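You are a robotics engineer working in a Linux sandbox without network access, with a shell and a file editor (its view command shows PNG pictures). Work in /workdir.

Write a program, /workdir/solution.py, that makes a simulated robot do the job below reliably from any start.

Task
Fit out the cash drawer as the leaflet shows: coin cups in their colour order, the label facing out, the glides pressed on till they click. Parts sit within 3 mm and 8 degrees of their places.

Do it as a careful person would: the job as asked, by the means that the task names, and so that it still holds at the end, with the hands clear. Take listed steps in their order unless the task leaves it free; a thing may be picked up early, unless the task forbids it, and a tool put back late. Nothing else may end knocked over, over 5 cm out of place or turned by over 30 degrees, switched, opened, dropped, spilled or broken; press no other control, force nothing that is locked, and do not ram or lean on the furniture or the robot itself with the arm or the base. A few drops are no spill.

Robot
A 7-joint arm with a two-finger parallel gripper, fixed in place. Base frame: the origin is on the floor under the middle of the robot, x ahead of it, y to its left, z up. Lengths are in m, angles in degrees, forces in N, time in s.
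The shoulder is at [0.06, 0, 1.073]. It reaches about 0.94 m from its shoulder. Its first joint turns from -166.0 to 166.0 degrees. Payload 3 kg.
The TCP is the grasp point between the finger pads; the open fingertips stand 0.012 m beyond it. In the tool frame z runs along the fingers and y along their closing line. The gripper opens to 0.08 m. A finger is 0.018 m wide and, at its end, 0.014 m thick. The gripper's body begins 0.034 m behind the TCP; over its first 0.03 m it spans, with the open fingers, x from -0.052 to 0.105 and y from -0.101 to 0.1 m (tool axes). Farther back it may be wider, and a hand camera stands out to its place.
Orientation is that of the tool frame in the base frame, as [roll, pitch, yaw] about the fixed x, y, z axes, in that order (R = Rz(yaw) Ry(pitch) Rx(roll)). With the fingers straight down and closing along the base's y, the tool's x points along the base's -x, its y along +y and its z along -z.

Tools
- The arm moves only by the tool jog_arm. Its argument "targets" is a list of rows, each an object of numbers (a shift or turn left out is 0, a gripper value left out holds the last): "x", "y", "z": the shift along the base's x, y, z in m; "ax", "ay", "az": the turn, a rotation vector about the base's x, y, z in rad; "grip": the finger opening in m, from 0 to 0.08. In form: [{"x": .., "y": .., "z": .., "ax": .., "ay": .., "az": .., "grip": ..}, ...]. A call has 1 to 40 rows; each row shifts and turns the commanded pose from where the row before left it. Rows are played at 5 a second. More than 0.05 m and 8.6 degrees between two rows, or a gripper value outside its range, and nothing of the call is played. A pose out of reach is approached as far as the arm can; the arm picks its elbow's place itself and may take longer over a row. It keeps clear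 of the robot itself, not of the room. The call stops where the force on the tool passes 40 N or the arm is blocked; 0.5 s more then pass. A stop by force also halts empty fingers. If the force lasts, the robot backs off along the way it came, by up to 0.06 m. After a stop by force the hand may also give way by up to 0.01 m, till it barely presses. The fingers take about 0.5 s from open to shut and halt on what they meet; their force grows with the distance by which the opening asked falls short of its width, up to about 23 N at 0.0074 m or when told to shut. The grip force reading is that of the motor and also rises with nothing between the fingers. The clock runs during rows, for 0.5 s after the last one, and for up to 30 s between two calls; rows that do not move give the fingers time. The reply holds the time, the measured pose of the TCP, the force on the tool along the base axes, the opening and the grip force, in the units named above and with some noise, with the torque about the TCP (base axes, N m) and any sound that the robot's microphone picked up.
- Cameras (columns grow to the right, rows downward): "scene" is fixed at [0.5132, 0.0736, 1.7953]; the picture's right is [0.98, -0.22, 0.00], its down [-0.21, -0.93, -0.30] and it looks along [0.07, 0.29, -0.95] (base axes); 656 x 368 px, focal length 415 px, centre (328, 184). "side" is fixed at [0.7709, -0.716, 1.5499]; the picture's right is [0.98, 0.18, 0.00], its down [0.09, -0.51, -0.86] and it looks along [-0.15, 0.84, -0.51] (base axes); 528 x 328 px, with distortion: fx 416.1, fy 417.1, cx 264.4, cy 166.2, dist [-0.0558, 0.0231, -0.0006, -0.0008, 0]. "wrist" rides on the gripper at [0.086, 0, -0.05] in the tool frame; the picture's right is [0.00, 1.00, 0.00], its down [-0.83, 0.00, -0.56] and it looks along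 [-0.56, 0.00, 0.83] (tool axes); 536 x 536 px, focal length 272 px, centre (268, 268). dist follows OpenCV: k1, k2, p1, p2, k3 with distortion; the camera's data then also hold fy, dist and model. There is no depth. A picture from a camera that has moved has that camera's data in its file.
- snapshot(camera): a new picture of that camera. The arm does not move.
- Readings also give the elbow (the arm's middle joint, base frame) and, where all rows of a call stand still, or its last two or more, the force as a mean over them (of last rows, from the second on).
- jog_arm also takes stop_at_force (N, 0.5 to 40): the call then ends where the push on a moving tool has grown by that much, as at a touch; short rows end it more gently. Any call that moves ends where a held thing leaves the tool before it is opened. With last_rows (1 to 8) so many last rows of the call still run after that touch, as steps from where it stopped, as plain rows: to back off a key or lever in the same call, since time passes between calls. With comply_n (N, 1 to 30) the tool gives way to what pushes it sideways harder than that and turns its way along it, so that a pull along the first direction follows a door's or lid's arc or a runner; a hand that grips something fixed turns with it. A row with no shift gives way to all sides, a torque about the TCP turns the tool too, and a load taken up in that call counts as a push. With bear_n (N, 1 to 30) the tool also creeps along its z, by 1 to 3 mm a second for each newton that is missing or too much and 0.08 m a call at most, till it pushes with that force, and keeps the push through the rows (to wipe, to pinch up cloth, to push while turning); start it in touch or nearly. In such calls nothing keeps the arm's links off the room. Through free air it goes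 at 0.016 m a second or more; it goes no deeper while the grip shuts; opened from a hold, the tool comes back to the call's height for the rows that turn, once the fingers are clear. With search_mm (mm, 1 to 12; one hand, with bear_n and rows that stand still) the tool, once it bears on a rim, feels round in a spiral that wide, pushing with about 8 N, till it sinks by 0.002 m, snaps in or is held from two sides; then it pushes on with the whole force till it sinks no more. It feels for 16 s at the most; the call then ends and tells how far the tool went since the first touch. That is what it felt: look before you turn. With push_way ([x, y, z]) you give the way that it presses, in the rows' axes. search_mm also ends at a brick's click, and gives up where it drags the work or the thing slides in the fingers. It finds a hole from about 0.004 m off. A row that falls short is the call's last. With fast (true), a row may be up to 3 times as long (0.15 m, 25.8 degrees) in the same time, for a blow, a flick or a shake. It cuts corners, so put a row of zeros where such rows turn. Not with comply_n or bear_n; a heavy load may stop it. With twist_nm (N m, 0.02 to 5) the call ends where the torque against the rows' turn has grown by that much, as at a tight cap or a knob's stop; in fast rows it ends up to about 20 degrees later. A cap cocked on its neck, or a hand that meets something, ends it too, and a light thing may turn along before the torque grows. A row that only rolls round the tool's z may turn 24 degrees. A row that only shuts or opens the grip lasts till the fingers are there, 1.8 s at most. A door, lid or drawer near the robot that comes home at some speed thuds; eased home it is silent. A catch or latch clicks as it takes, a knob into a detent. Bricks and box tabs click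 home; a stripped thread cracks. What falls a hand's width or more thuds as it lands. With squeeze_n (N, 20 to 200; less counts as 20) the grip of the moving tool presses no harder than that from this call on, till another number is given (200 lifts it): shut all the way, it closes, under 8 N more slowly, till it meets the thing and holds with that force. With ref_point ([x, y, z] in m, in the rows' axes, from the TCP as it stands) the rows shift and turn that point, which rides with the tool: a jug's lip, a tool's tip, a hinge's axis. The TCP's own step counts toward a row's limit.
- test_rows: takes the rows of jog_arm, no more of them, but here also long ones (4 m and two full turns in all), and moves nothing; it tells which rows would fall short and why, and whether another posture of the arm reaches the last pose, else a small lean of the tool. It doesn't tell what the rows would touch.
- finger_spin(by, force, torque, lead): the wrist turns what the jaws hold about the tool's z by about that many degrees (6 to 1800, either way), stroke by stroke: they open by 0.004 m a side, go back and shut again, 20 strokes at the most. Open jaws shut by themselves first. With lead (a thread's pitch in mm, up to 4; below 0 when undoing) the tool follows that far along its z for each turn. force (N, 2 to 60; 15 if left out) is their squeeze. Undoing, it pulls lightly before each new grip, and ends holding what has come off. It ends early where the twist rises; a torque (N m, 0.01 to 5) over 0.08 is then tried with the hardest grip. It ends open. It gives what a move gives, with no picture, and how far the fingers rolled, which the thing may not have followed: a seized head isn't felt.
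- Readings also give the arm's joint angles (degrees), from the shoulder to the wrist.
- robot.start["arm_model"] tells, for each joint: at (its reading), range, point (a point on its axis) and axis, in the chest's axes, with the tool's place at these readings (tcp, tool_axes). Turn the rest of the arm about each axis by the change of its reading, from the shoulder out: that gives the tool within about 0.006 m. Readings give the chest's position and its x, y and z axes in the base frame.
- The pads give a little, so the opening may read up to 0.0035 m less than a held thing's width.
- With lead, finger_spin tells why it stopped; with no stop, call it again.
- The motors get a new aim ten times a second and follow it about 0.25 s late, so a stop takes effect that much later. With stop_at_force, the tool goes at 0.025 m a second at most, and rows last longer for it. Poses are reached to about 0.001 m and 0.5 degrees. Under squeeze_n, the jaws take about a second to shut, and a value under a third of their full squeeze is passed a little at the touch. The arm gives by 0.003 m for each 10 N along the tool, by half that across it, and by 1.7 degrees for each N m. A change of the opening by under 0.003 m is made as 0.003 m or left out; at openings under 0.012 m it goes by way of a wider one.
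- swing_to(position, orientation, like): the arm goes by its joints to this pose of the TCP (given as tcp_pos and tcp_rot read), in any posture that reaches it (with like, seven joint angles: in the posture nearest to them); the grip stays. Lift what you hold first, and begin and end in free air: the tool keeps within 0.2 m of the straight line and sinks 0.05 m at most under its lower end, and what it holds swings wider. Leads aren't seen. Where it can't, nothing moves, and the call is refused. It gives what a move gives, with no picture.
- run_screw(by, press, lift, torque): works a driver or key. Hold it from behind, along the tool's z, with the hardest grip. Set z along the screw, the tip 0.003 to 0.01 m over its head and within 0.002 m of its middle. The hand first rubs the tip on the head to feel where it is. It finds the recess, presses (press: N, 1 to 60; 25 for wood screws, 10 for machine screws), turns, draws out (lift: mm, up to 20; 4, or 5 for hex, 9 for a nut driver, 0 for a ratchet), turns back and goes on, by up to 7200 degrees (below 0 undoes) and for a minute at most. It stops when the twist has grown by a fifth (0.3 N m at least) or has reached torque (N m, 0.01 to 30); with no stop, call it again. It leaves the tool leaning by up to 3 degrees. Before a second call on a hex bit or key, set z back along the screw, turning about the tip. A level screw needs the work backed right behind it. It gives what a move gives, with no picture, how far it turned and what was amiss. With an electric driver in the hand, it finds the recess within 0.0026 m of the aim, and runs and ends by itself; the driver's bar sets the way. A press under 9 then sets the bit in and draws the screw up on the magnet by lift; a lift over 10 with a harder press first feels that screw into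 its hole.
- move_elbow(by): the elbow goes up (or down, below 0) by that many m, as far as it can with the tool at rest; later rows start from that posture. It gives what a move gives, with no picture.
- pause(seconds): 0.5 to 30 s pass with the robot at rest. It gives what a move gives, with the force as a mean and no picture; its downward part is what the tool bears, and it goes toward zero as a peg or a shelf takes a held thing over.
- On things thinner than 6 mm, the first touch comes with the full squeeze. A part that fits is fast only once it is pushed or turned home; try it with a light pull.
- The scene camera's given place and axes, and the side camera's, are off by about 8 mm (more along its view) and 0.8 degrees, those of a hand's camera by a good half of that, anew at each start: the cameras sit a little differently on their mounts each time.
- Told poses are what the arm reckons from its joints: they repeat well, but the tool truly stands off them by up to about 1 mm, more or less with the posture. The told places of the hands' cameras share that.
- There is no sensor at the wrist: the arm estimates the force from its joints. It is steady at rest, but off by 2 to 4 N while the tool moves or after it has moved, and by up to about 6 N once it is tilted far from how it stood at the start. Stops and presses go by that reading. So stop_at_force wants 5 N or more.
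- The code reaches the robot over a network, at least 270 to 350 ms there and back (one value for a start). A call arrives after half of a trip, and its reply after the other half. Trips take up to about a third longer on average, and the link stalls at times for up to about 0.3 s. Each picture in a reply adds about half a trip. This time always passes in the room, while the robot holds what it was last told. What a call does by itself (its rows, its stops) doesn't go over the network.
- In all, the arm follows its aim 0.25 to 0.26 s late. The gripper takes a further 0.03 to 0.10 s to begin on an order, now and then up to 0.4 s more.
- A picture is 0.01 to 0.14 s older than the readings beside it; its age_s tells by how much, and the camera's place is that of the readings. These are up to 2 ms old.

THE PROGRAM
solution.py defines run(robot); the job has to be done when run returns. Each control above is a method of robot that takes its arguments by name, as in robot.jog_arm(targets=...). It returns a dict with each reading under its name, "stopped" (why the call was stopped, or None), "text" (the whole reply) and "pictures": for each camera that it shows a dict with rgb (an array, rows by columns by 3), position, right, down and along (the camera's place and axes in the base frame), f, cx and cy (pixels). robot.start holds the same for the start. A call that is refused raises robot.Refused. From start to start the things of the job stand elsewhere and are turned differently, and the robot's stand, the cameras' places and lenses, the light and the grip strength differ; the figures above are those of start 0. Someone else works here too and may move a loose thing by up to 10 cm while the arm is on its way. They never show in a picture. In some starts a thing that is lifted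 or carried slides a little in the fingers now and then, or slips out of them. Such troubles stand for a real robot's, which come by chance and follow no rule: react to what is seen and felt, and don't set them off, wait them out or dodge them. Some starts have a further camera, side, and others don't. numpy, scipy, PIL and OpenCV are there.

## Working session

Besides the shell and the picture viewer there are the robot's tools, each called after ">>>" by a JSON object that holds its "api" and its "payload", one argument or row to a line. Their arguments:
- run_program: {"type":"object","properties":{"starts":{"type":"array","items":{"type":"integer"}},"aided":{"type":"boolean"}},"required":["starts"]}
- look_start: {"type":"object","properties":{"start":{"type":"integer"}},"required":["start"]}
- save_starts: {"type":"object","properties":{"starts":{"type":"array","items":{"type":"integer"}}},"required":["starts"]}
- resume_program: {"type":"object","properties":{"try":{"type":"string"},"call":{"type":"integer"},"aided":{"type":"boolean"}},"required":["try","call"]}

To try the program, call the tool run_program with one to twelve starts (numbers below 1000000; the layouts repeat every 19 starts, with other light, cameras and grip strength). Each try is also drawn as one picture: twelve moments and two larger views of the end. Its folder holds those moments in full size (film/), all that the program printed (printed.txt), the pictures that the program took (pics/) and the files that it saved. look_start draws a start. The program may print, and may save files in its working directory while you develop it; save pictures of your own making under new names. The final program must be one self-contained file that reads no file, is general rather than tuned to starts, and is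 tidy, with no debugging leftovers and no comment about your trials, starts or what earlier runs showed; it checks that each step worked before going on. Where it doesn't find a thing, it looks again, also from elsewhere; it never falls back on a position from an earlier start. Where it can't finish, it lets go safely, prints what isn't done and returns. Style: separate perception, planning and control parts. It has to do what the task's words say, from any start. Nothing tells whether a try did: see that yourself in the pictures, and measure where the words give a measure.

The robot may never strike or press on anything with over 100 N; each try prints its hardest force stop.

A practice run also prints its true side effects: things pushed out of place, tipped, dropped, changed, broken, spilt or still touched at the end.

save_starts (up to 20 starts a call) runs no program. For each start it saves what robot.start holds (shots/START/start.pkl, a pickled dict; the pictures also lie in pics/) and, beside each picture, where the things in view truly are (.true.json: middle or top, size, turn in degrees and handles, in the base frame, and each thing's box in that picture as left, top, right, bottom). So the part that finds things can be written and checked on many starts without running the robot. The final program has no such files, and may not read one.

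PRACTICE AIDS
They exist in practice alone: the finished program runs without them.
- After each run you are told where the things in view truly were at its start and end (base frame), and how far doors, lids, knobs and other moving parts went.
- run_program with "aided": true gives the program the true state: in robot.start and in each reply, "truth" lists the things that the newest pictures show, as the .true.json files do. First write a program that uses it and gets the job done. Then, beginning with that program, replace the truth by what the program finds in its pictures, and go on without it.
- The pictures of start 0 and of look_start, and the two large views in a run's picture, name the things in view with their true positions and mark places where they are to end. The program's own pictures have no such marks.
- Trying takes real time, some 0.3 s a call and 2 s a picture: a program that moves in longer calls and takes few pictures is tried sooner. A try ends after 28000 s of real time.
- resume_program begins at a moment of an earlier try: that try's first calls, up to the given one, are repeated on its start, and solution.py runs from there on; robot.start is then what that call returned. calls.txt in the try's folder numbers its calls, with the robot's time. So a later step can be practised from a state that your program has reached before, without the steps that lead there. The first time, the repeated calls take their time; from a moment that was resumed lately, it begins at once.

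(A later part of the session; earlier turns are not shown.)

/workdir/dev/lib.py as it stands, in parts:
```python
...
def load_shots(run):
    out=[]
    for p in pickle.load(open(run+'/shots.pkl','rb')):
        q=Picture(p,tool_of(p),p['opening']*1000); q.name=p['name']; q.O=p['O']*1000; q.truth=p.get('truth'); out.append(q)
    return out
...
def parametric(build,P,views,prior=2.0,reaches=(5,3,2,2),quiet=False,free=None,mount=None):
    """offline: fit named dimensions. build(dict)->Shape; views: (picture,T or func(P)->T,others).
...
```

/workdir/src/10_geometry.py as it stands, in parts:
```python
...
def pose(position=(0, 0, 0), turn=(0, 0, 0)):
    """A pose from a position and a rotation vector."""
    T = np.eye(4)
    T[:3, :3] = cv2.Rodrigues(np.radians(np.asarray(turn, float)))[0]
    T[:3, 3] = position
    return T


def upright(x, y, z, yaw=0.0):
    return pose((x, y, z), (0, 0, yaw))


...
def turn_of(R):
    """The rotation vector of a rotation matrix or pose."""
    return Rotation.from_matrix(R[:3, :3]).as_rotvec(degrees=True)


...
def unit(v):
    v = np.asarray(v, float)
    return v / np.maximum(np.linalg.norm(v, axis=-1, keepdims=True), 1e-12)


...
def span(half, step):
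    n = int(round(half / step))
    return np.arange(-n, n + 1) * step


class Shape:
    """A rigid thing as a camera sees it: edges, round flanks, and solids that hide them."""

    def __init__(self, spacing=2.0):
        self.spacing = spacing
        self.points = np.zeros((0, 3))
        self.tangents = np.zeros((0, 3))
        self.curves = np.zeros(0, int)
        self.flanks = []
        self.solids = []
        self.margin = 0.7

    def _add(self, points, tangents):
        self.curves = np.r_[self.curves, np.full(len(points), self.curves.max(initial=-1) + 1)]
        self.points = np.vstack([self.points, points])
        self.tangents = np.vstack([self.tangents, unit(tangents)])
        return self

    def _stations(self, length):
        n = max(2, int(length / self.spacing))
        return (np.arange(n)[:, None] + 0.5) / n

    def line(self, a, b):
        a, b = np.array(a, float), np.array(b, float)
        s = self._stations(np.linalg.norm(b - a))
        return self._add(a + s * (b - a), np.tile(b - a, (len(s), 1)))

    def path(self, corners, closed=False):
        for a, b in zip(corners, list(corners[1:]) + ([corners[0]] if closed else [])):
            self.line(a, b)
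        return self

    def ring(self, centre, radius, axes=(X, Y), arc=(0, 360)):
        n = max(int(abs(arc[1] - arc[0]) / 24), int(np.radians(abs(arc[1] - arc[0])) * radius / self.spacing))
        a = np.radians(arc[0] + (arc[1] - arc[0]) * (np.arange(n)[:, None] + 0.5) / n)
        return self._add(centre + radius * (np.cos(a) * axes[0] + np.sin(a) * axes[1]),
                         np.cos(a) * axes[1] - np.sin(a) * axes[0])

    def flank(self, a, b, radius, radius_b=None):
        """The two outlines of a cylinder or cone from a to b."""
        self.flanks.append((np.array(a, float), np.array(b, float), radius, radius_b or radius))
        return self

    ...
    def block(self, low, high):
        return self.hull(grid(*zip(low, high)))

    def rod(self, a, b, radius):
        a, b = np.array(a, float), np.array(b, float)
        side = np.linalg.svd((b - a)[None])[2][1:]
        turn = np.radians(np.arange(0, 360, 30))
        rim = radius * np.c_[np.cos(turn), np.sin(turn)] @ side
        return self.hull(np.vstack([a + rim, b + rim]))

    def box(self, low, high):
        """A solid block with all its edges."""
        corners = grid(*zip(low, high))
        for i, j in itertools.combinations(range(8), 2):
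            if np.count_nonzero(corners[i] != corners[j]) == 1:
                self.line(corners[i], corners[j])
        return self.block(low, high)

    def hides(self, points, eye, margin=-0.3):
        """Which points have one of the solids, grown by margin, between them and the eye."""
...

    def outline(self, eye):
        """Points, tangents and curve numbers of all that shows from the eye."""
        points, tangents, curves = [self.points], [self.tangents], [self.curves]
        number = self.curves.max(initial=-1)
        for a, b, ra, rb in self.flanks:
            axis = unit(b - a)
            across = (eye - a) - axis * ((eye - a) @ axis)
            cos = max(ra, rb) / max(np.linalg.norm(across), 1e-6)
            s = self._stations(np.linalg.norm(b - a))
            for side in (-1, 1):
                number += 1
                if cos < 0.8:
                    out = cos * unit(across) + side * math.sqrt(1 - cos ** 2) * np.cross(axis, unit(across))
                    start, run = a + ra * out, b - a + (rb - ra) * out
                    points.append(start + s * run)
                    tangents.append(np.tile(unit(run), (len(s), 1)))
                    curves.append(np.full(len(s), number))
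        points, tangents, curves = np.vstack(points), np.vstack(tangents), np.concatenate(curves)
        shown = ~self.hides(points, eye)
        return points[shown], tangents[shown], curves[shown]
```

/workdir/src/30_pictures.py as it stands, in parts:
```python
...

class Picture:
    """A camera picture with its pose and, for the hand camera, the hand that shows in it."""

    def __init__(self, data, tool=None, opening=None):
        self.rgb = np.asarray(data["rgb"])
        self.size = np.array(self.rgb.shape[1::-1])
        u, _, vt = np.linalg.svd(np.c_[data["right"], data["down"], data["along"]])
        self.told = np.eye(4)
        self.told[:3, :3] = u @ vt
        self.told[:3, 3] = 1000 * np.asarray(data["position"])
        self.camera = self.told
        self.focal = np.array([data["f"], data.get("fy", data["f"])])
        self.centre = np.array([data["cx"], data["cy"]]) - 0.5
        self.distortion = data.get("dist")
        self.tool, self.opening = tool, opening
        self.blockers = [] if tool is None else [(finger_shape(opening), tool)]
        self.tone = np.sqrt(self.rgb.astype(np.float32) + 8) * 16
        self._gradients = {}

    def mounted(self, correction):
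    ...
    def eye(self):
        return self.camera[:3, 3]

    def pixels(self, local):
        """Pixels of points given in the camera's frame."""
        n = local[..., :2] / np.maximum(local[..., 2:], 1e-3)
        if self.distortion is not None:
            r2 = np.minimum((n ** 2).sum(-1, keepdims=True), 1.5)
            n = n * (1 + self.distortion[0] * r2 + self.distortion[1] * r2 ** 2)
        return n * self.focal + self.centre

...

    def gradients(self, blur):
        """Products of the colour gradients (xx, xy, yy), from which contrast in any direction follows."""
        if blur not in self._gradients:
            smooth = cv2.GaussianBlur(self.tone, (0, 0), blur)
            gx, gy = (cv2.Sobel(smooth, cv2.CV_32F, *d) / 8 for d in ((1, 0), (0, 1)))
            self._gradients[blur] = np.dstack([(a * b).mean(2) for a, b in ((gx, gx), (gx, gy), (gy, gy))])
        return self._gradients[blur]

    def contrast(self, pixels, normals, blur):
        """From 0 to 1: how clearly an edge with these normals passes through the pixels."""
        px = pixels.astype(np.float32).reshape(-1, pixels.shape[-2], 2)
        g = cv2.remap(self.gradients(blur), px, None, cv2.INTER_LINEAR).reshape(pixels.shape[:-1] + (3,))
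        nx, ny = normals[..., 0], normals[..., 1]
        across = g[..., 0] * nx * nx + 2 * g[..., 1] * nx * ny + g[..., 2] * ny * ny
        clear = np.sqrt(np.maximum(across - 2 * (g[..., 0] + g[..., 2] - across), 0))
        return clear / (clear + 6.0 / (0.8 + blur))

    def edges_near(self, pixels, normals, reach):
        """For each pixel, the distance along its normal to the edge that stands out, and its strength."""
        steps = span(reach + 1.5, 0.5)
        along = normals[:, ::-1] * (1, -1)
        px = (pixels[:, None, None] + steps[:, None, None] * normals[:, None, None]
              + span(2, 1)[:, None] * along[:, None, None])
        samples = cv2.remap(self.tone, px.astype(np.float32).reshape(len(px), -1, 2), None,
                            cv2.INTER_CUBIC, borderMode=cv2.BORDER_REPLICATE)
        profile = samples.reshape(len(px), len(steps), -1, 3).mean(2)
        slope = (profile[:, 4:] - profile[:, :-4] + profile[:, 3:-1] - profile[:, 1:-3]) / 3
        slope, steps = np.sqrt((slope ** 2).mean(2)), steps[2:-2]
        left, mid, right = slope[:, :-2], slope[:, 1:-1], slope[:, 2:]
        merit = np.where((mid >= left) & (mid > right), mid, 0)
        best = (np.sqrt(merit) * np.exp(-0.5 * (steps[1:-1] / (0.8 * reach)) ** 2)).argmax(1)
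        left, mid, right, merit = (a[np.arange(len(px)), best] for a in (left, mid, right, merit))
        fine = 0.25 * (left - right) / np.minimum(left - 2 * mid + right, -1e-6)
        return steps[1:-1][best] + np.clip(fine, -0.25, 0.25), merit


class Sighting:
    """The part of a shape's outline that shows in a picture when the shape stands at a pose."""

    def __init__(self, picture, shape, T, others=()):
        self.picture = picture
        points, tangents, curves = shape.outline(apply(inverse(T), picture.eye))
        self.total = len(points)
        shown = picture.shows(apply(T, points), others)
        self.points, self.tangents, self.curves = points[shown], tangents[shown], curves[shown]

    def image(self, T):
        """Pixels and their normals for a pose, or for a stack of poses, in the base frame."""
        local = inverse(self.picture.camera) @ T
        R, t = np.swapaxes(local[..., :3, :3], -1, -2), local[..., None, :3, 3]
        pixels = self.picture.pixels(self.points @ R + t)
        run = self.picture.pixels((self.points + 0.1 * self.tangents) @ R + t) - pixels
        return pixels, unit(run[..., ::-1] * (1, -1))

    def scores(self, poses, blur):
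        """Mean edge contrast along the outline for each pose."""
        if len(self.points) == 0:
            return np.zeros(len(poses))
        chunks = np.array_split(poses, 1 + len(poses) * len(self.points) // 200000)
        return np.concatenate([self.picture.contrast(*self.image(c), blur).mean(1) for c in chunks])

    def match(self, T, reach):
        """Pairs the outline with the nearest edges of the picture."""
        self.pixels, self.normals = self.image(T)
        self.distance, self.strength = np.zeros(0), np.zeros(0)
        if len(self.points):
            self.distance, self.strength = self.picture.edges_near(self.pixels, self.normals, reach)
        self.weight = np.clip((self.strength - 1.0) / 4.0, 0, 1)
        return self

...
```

View /workdir/view/a.png

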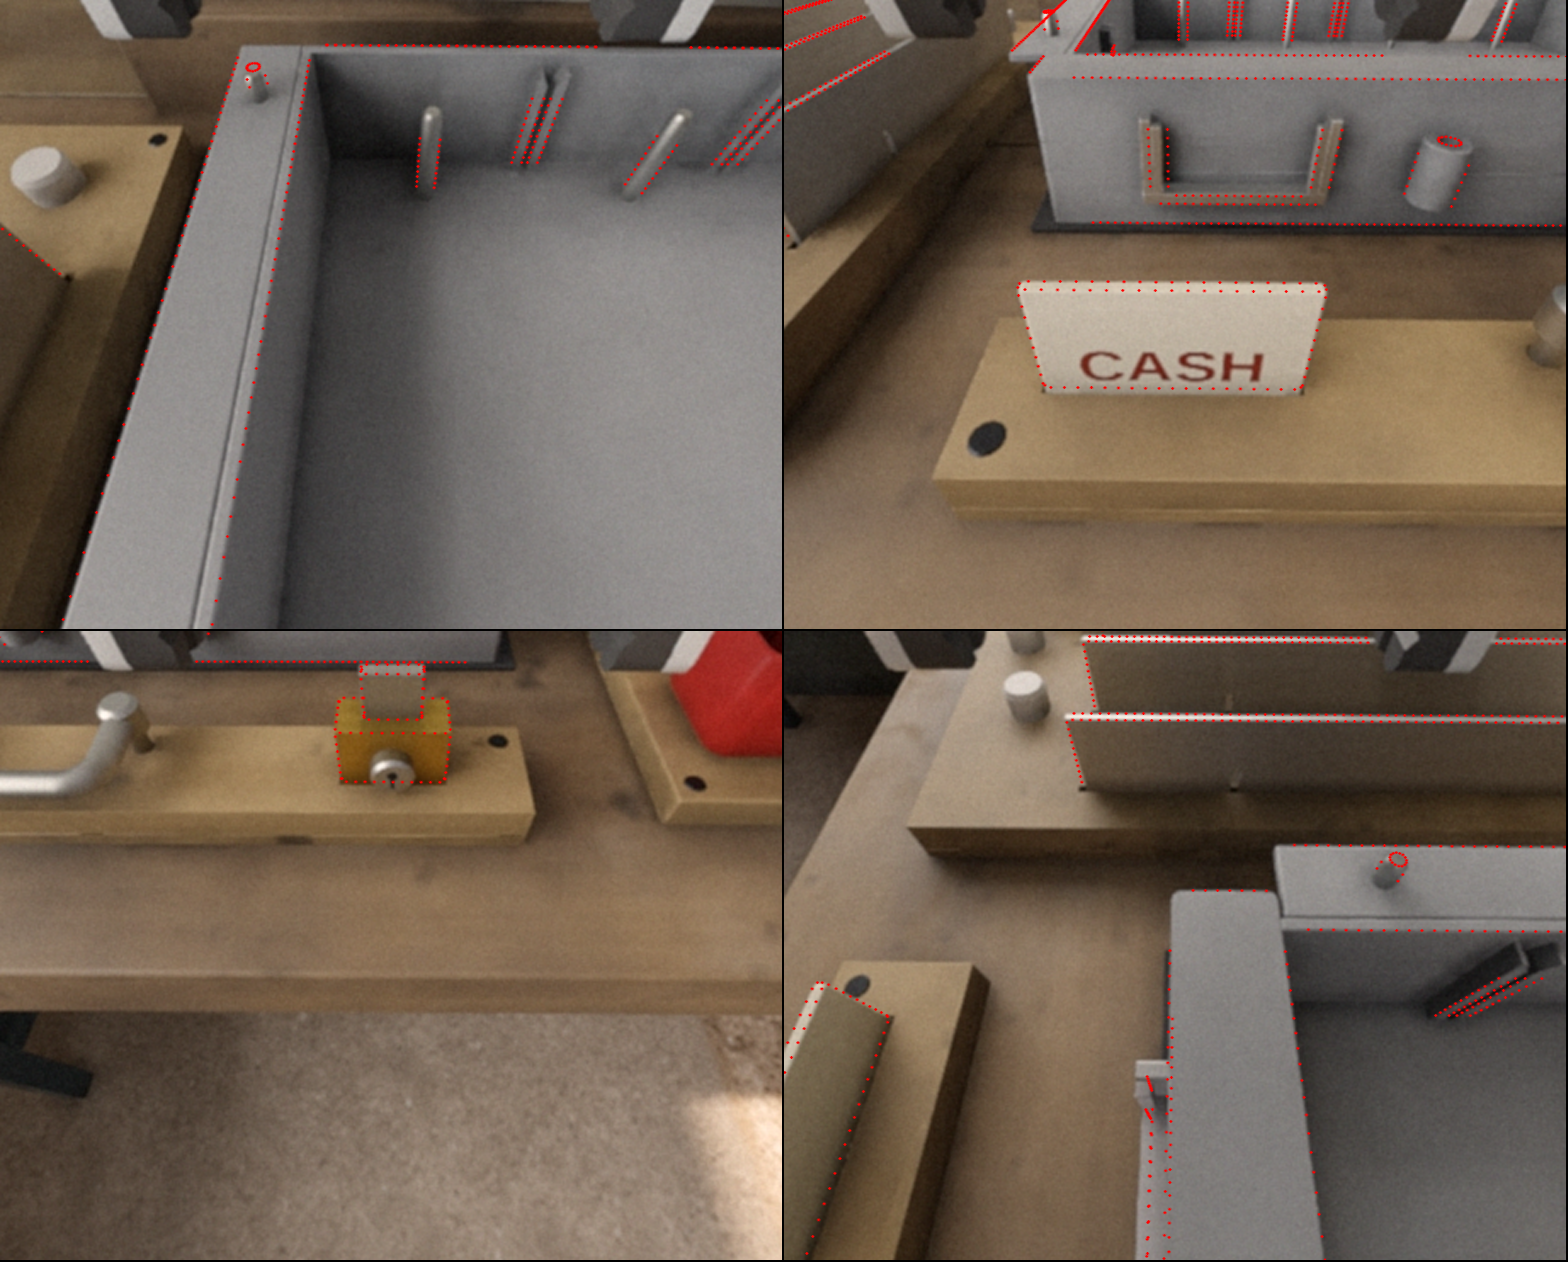

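```bash
cd /workdir; python3 - <<'E'
s=open('src/10_geometry.py').read()
s=s.replace('''    """A rigid thing as a camera sees it: edges, round flanks, and solids that hide them."""
''','''    """A rigid thing as a camera sees it: edges, round flanks, and solids that hide them.

    An edge's light is 1 where its left side is the brighter one, -1 where its right side is,
    and 0 where either may be.
    """
''')
s=s.replace("        self.curves = np.zeros(0, int)\n","        self.lights = np.zeros(0)\n")
s=s.replace('''    def _add(self, points, tangents):
        self.curves = np.r_[self.curves, np.full(len(points), self.curves.max(initial=-1) + 1)]
''','''    def _add(self, points, tangents, light):
        self.lights = np.r_[self.lights, np.full(len(points), light)]
''')
s=s.replace("def line(self, a, b):","def line(self, a, b, light=0):").replace("np.tile(b - a, (len(s), 1)))","np.tile(b - a, (len(s), 1)), light)")
s=s.replace("def path(self, corners, closed=False):","def path(self, corners, light=0, closed=False):").replace("            self.line(a, b)\n","            self.line(a, b, light)\n")
s=s.replace("def ring(self, centre, radius, axes=(X, Y), arc=(0, 360)):","def ring(self, centre, radius, light=0, axes=(X, Y), arc=(0, 360)):").replace("np.cos(a) * axes[1] - np.sin(a) * axes[0])","np.cos(a) * axes[1] - np.sin(a) * axes[0], light)")
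s=s.replace('''def flank(self, a, b, radius, radius_b=None):
        """The two outlines of a cylinder or cone from a to b."""''','''def flank(self, a, b, radius, light=0, radius_b=None):
        """The two outlines of a cylinder or cone from a to b; light is 1 if it is brighter than the ground."""''').replace("radius, radius_b or radius))","radius, radius_b or radius, light))")
i=s.index("    def outline")
s=s[:i]+'''    def outline(self, eye):
        """Points, tangents and lights of all that shows from the eye."""
        points, tangents, lights = [self.points], [self.tangents], [self.lights]
        for a, b, ra, rb, light in self.flanks:
            axis = unit(b - a)
            across = (eye - a) - axis * ((eye - a) @ axis)
            cos = max(ra, rb) / max(np.linalg.norm(across), 1e-6)
            s = self._stations(np.linalg.norm(b - a))
            for side in (-1, 1) if cos < 0.8 else ():
                out = cos * unit(across) + side * math.sqrt(1 - cos ** 2) * np.cross(axis, unit(across))
                start, run = a + ra * out, b - a + (rb - ra) * out
                points.append(start + s * run)
                tangents.append(np.tile(unit(run), (len(s), 1)))
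                lights.append(np.full(len(s), side * light))
        points, tangents, lights = np.vstack(points), np.vstack(tangents), np.concatenate(lights)
        shown = ~self.hides(points, eye)
        return points[shown], tangents[shown], lights[shown]
'''
open('src/10_geometry.py','w').write(s)
s=open('src/30_pictures.py').read()
s=s.replace("        self.tone = np.sqrt(self.rgb.astype(np.float32) + 8) * 16\n","        self.tone = np.sqrt(self.rgb.astype(np.float32) + 8) * 16\n        self.linear = (self.rgb.astype(np.float32) + 8) ** GAMMA\n")
s=s.replace("class Picture:","GAMMA = 1.0\n\n\nclass Picture:")
a=s.index("    def gradients"); b=s.index("class Sighting")
s=s[:a]+'''    def gradients(self, blur):
        """Products of the colour gradients (xx, xy, yy), and the gradient of brightness."""
        if blur not in self._gradients:
            smooth = cv2.GaussianBlur(self.tone, (0, 0), blur)
            gx, gy = (cv2.Sobel(smooth, cv2.CV_32F, *d) / 8 for d in ((1, 0), (0, 1)))
            self._gradients[blur] = (np.dstack([(a * b).mean(2) for a, b in ((gx, gx), (gx, gy), (gy, gy))]),
                                     np.dstack([gx.mean(2), gy.mean(2)]))
        return self._gradients[blur]

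    def contrast(self, pixels, normals, lights, blur):
        """From 0 to 1: how clearly an edge with these normals and lights passes through the pixels."""
        px = pixels.astype(np.float32).reshape(-1, pixels.shape[-2], 2)
        g, slope = (cv2.remap(m, px, None, cv2.INTER_LINEAR).reshape(pixels.shape[:-1] + (-1,))
                    for m in self.gradients(blur))
        nx, ny = normals[..., 0], normals[..., 1]
        across = g[..., 0] * nx * nx + 2 * g[..., 1] * nx * ny + g[..., 2] * ny * ny
        clear = np.sqrt(np.maximum(across - 2 * (g[..., 0] + g[..., 2] - across), 0))
        clear = np.where(lights * (slope[..., 0] * nx + slope[..., 1] * ny) < 0, 0.1 * clear, clear)
        return clear / (clear + 6.0 / (0.8 + blur))

    def edges_near(self, pixels, normals, lights, reach):
        """For each pixel, the distance along its normal to the edge that stands out, and its strength."""
        steps = span(reach + 1.5, 0.5)
        along = normals[:, ::-1] * (1, -1)
        px = (pixels[:, None, None] + steps[:, None, None] * normals[:, None, None]
              + span(2, 1)[:, None] * along[:, None, None])
        samples = cv2.remap(self.linear, px.astype(np.float32).reshape(len(px), -1, 2), None,
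                            cv2.INTER_CUBIC, borderMode=cv2.BORDER_REPLICATE)
        profile = samples.reshape(len(px), len(steps), -1, 3).mean(2)
        change = (profile[:, 4:] - profile[:, :-4] + profile[:, 3:-1] - profile[:, 1:-3]) / 3
        slope, steps = np.sqrt((change ** 2).mean(2)), steps[3:-3]
        left, mid, right = slope[:, :-2], slope[:, 1:-1], slope[:, 2:]
        level = np.maximum(profile[:, 3:-3].mean(2), 1.0)
        merit = np.where((mid >= left) & (mid > right), mid, 0) * 8 / GAMMA * level ** (0.5 / GAMMA - 1)
        merit[lights[:, None] * change[:, 1:-1].sum(2) < 0] = 0
        best = (np.sqrt(merit) * np.exp(-0.5 * (steps / (0.8 * reach)) ** 2)).argmax(1)
        left, mid, right, merit = (a[np.arange(len(px)), best] for a in (left, mid, right, merit))
        fine = 0.25 * (left - right) / np.minimum(left - 2 * mid + right, -1e-6)
        return steps[best] + np.clip(fine, -0.25, 0.25), merit


'''+s[b:]
s=s.replace("tangents, curves = shape","tangents, lights = shape").replace("self.curves = points[shown], tangents[shown], curves[shown]","self.lights = points[shown], tangents[shown], lights[shown]")
s=s.replace("contrast(*self.image(c), blur)","contrast(*self.image(c), self.lights, blur)").replace("edges_near(self.pixels, self.normals, reach)","edges_near(self.pixels, self.normals, self.lights, reach)")
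open('src/30_pictures.py','w').write(s)
E
cat > dev/m2.py <<'E'
import lib,sys
from lib import *
lib.GAMMA=float(sys.argv[1])
Sh=load_shots('runs/004_start0'); mount={'M':pose((-0.28,-3.91,6.84),(0.01,0.21,-0.35))}
D=upright(614.31,458.76,740,-45)@upright(0,-1,0)
def build(g):
    s=Shape(2.513); top=53; h=g.h
    s.line((-140,g.vf,top),(72,g.vf,top),1).line((100,g.vf,top),(148,g.vf,top),1)
    s.line((-140,-h,top),(140,-h,top),-1).line((-140,h,top),(140,h,top),1).line((-140,g.vro,top),(140,g.vro,top),-1)
    for k in (-1,1):
        s.line((k*g.fl,-97,g.zfl),(k*g.fl,98,g.zfl),k).line((k*g.ui,-97,top),(k*g.ui,97,top),-k).line((k*g.fe,-120,top),(k*g.fe,-102,top),k)
        s.ring((k*g.su,g.sv,g.sz),g.sri,-1).flank((k*g.su,g.sv,16),(k*g.su,g.sv,33),g.sro).rod((k*32,-128.6,14),(k*32,-128.6,35.5),6.5)
        for v in (g.tv0,g.tv1): s.flank((k*g.tu,v,54),(k*g.tu,v,59),g.tr)
        for u in (g.n0,g.n1): s.flank((k*u,g.nv,14),(k*u,g.nv,36),g.nr)
        for j in (-1,1):
            s.line((k*g.gsu,g.gv+j*g.gi,10),(k*g.gsu,g.gv+j*g.gi,42),j*k)
    for u in (-g.gu,0,g.gu):
        for j in (-1,1):
            for k in (-1,1): s.line((u+j*g.gi,k*g.gd,10),(u+j*g.gi,k*g.gd,42),-j*k)
    s.path([(g.m0,g.p0,top),(g.pl,g.p0,top),(g.pl,g.p1,top),(g.pr,g.p1,top),(g.pr,g.p0,top),(g.m1,g.p0,top)],1)
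    for m in (g.m0,g.m1): s.line((m,g.vf,35),(m,g.vf,52))
    s.line((-140,g.vf,g.zb),(140,g.vf,g.zb),1)
    for j in (-1,1):
        for w in (g.ho,g.hi): s.line((g.hu+j*w,g.hv,19),(g.hu+j*w,g.hv,41))
    s.line((g.hu-26,g.hv,g.hb),(g.hu+26,g.hv,g.hb)).line((g.hu-21,g.hv,g.hb1),(g.hu+21,g.hv,g.hb1))
    s.block((-152,-121.5,3),(152,-100.5,52.5)).block((-163,-100,49),(-144,102,51.5)).block((144,-100,49),(163,102,51.5)).block((-145,100.5,3),(145,102,52))
    for u,v,l in ((g.du,g.dv,99),(g.du-g.dp,g.dv,99),(g.du-2*g.dp,g.dv,99),(g.du-3*g.dp,g.dv1,142)):
        for j in (-1,1): s.line((u+j*g.dt,v-l+1,g.dz),(u+j*g.dt,v+l-1,g.dz),j).line((u,v+j*l,20),(u,v+j*l,48))
        s.block((u-.7,v-l+.3,5),(u+.7,v+l-.3,48.5))
    s.box((g.lu-g.lw,g.lv-1,17),(g.lu+g.lw,g.lv+1,g.lz))
    s.box((g.ku-g.kw,g.kv-g.kd,17),(g.ku+g.kw,g.kv+g.kd,g.kz)).box((g.ku-g.tw,g.kv-g.td,g.kz),(g.ku+g.tw,g.kv+g.td,g.kt))
    return s
P=dict(ox=0,oy=0,zfl=52.8,vf=-122.3,h=99.7,vro=103,fl=164.3,ui=143.3,fe=152.3,m0=83.3,m1=96,pl=74.5,pr=105,p0=-118.3,p1=-104,zb=3,su=32,sv=-128.6,sz=37.2,sri=3,sro=6.8,
 tu=155.1,tv0=-77,tv1=83,tr=2.4,n0=36,n1=108,nv=84,nr=3,gi=1.25,gsu=138,gv=-47.1,gu=72,gd=95,hu=-90.5,ho=28.5,hi=22,hv=-126.5,hb=14,hb1=17,
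 du=-212.4,dp=40,dv=-55.2,dv1=-53.3,dz=49,dt=1,lu=-110,lw=25,lv=-195.3,lz=43,ku=110,kv=-195.1,kw=15,kd=7,kz=35,tw=7.7,td=2,kt=49)
ids=[0,9,11,12,13,14,15,16,17,18,19,20,21,23,27,28,30,34,35,36,37,38,39,40,41,42,43,44,45,46,48]
V=[(Sh[i],lambda d:D@upright(d['ox'],d['oy'],0),()) for i in ids]
P=parametric(build,P,V,free=(.35,.04),mount=mount,reaches=(5,4,3,2,2))
M=mount['M']; D=D@upright(P['ox'],P['oy'],0); print(M[:3,3],turn_of(M),D[:3,3]); pickle.dump((M,D,P,{i:Sh[i].err for i in ids}),open(f'dev/md{sys.argv[1]}.pkl','wb'))
print(np.std([Sh[i].err for i in ids],0))
E
python3 dev/m2.py 1.0 & (sleep 1; python3 dev/m2.py 2.2); wait
```

```text
ox=-0.15 oy=-0.11 zfl=53.04 vf=-121.98 h=99.67 vro=103.34 fl=164.06 ui=143.30 fe=152.22 m0=83.44 m1=96.26 pl=74.68 pr=105.23 p0=-118.04 p1=-103.49 zb=3.23 su=32.02 sv=-128.27 sz=37.20 sri=3.05 sro=6.75 tu=155.31 tv0=-76.82 tv1=81.68(0.3) tr=2.27 n0=36.04 n1=108.00 nv=83.90 nr=3.04 gi=1.13 gsu=138.04 gv=-46.74 gu=72.05 gd=94.98 hu=-91.05 ho=28.78 hi=23.11 hv=-125.81 hb=13.65 hb1=16.58 du=-212.24 dp=39.99 dv=-54.91 dv1=-53.16(0.2) dz=48.97 dt=1.38 lu=-110.00 lw=24.93 lv=-195.06 lz=43.14 ku=110.14 kv=-194.87 kw=15.03 kd=7.10 kz=35.19 tw=7.70 td=1.88 kt=48.92 | med 0.22
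[-0.31 -3.73  6.83] [ 0.05  0.23 -0.35] [613.42 458.08 740.  ]
[0.21 0.16 0.21 0.02 0.02 0.02]
ox=-0.14 oy=-0.13 zfl=52.85 vf=-121.85 h=99.77 vro=102.95 fl=163.96 ui=143.40 fe=152.08 m0=83.31 m1=96.51 pl=74.53 pr=105.36 p0=-118.21 p1=-103.35 zb=3.33 su=32.01 sv=-128.20 sz=37.15 sri=3.22 sro=6.68 tu=155.43 tv0=-76.81(0.2) tv1=82.75(0.2) tr=2.23 n0=36.05 n1=107.99 nv=84.00 nr=2.97 gi=1.30 gsu=138.02 gv=-46.75 gu=72.05 gd=95.06 hu=-91.20 ho=28.66 hi=23.27 hv=-125.75 hb=13.71 hb1=16.59 du=-212.12 dp=39.97 dv=-54.88 dv1=-53.02(0.2) dz=48.94 dt=1.05 lu=-110.00 lw=24.90 lv=-194.98 lz=43.03 ku=110.13 kv=-194.84 kw=15.06 kd=7.06 kz=35.20 tw=7.82 td=1.80 kt=48.99 | med 0.2
[-0.35 -3.69  6.88] [ 0.07  0.23 -0.36] [613.41 458.06 740.  ]
[0.2  0.16 0.2  0.02 0.01 0.02]
```

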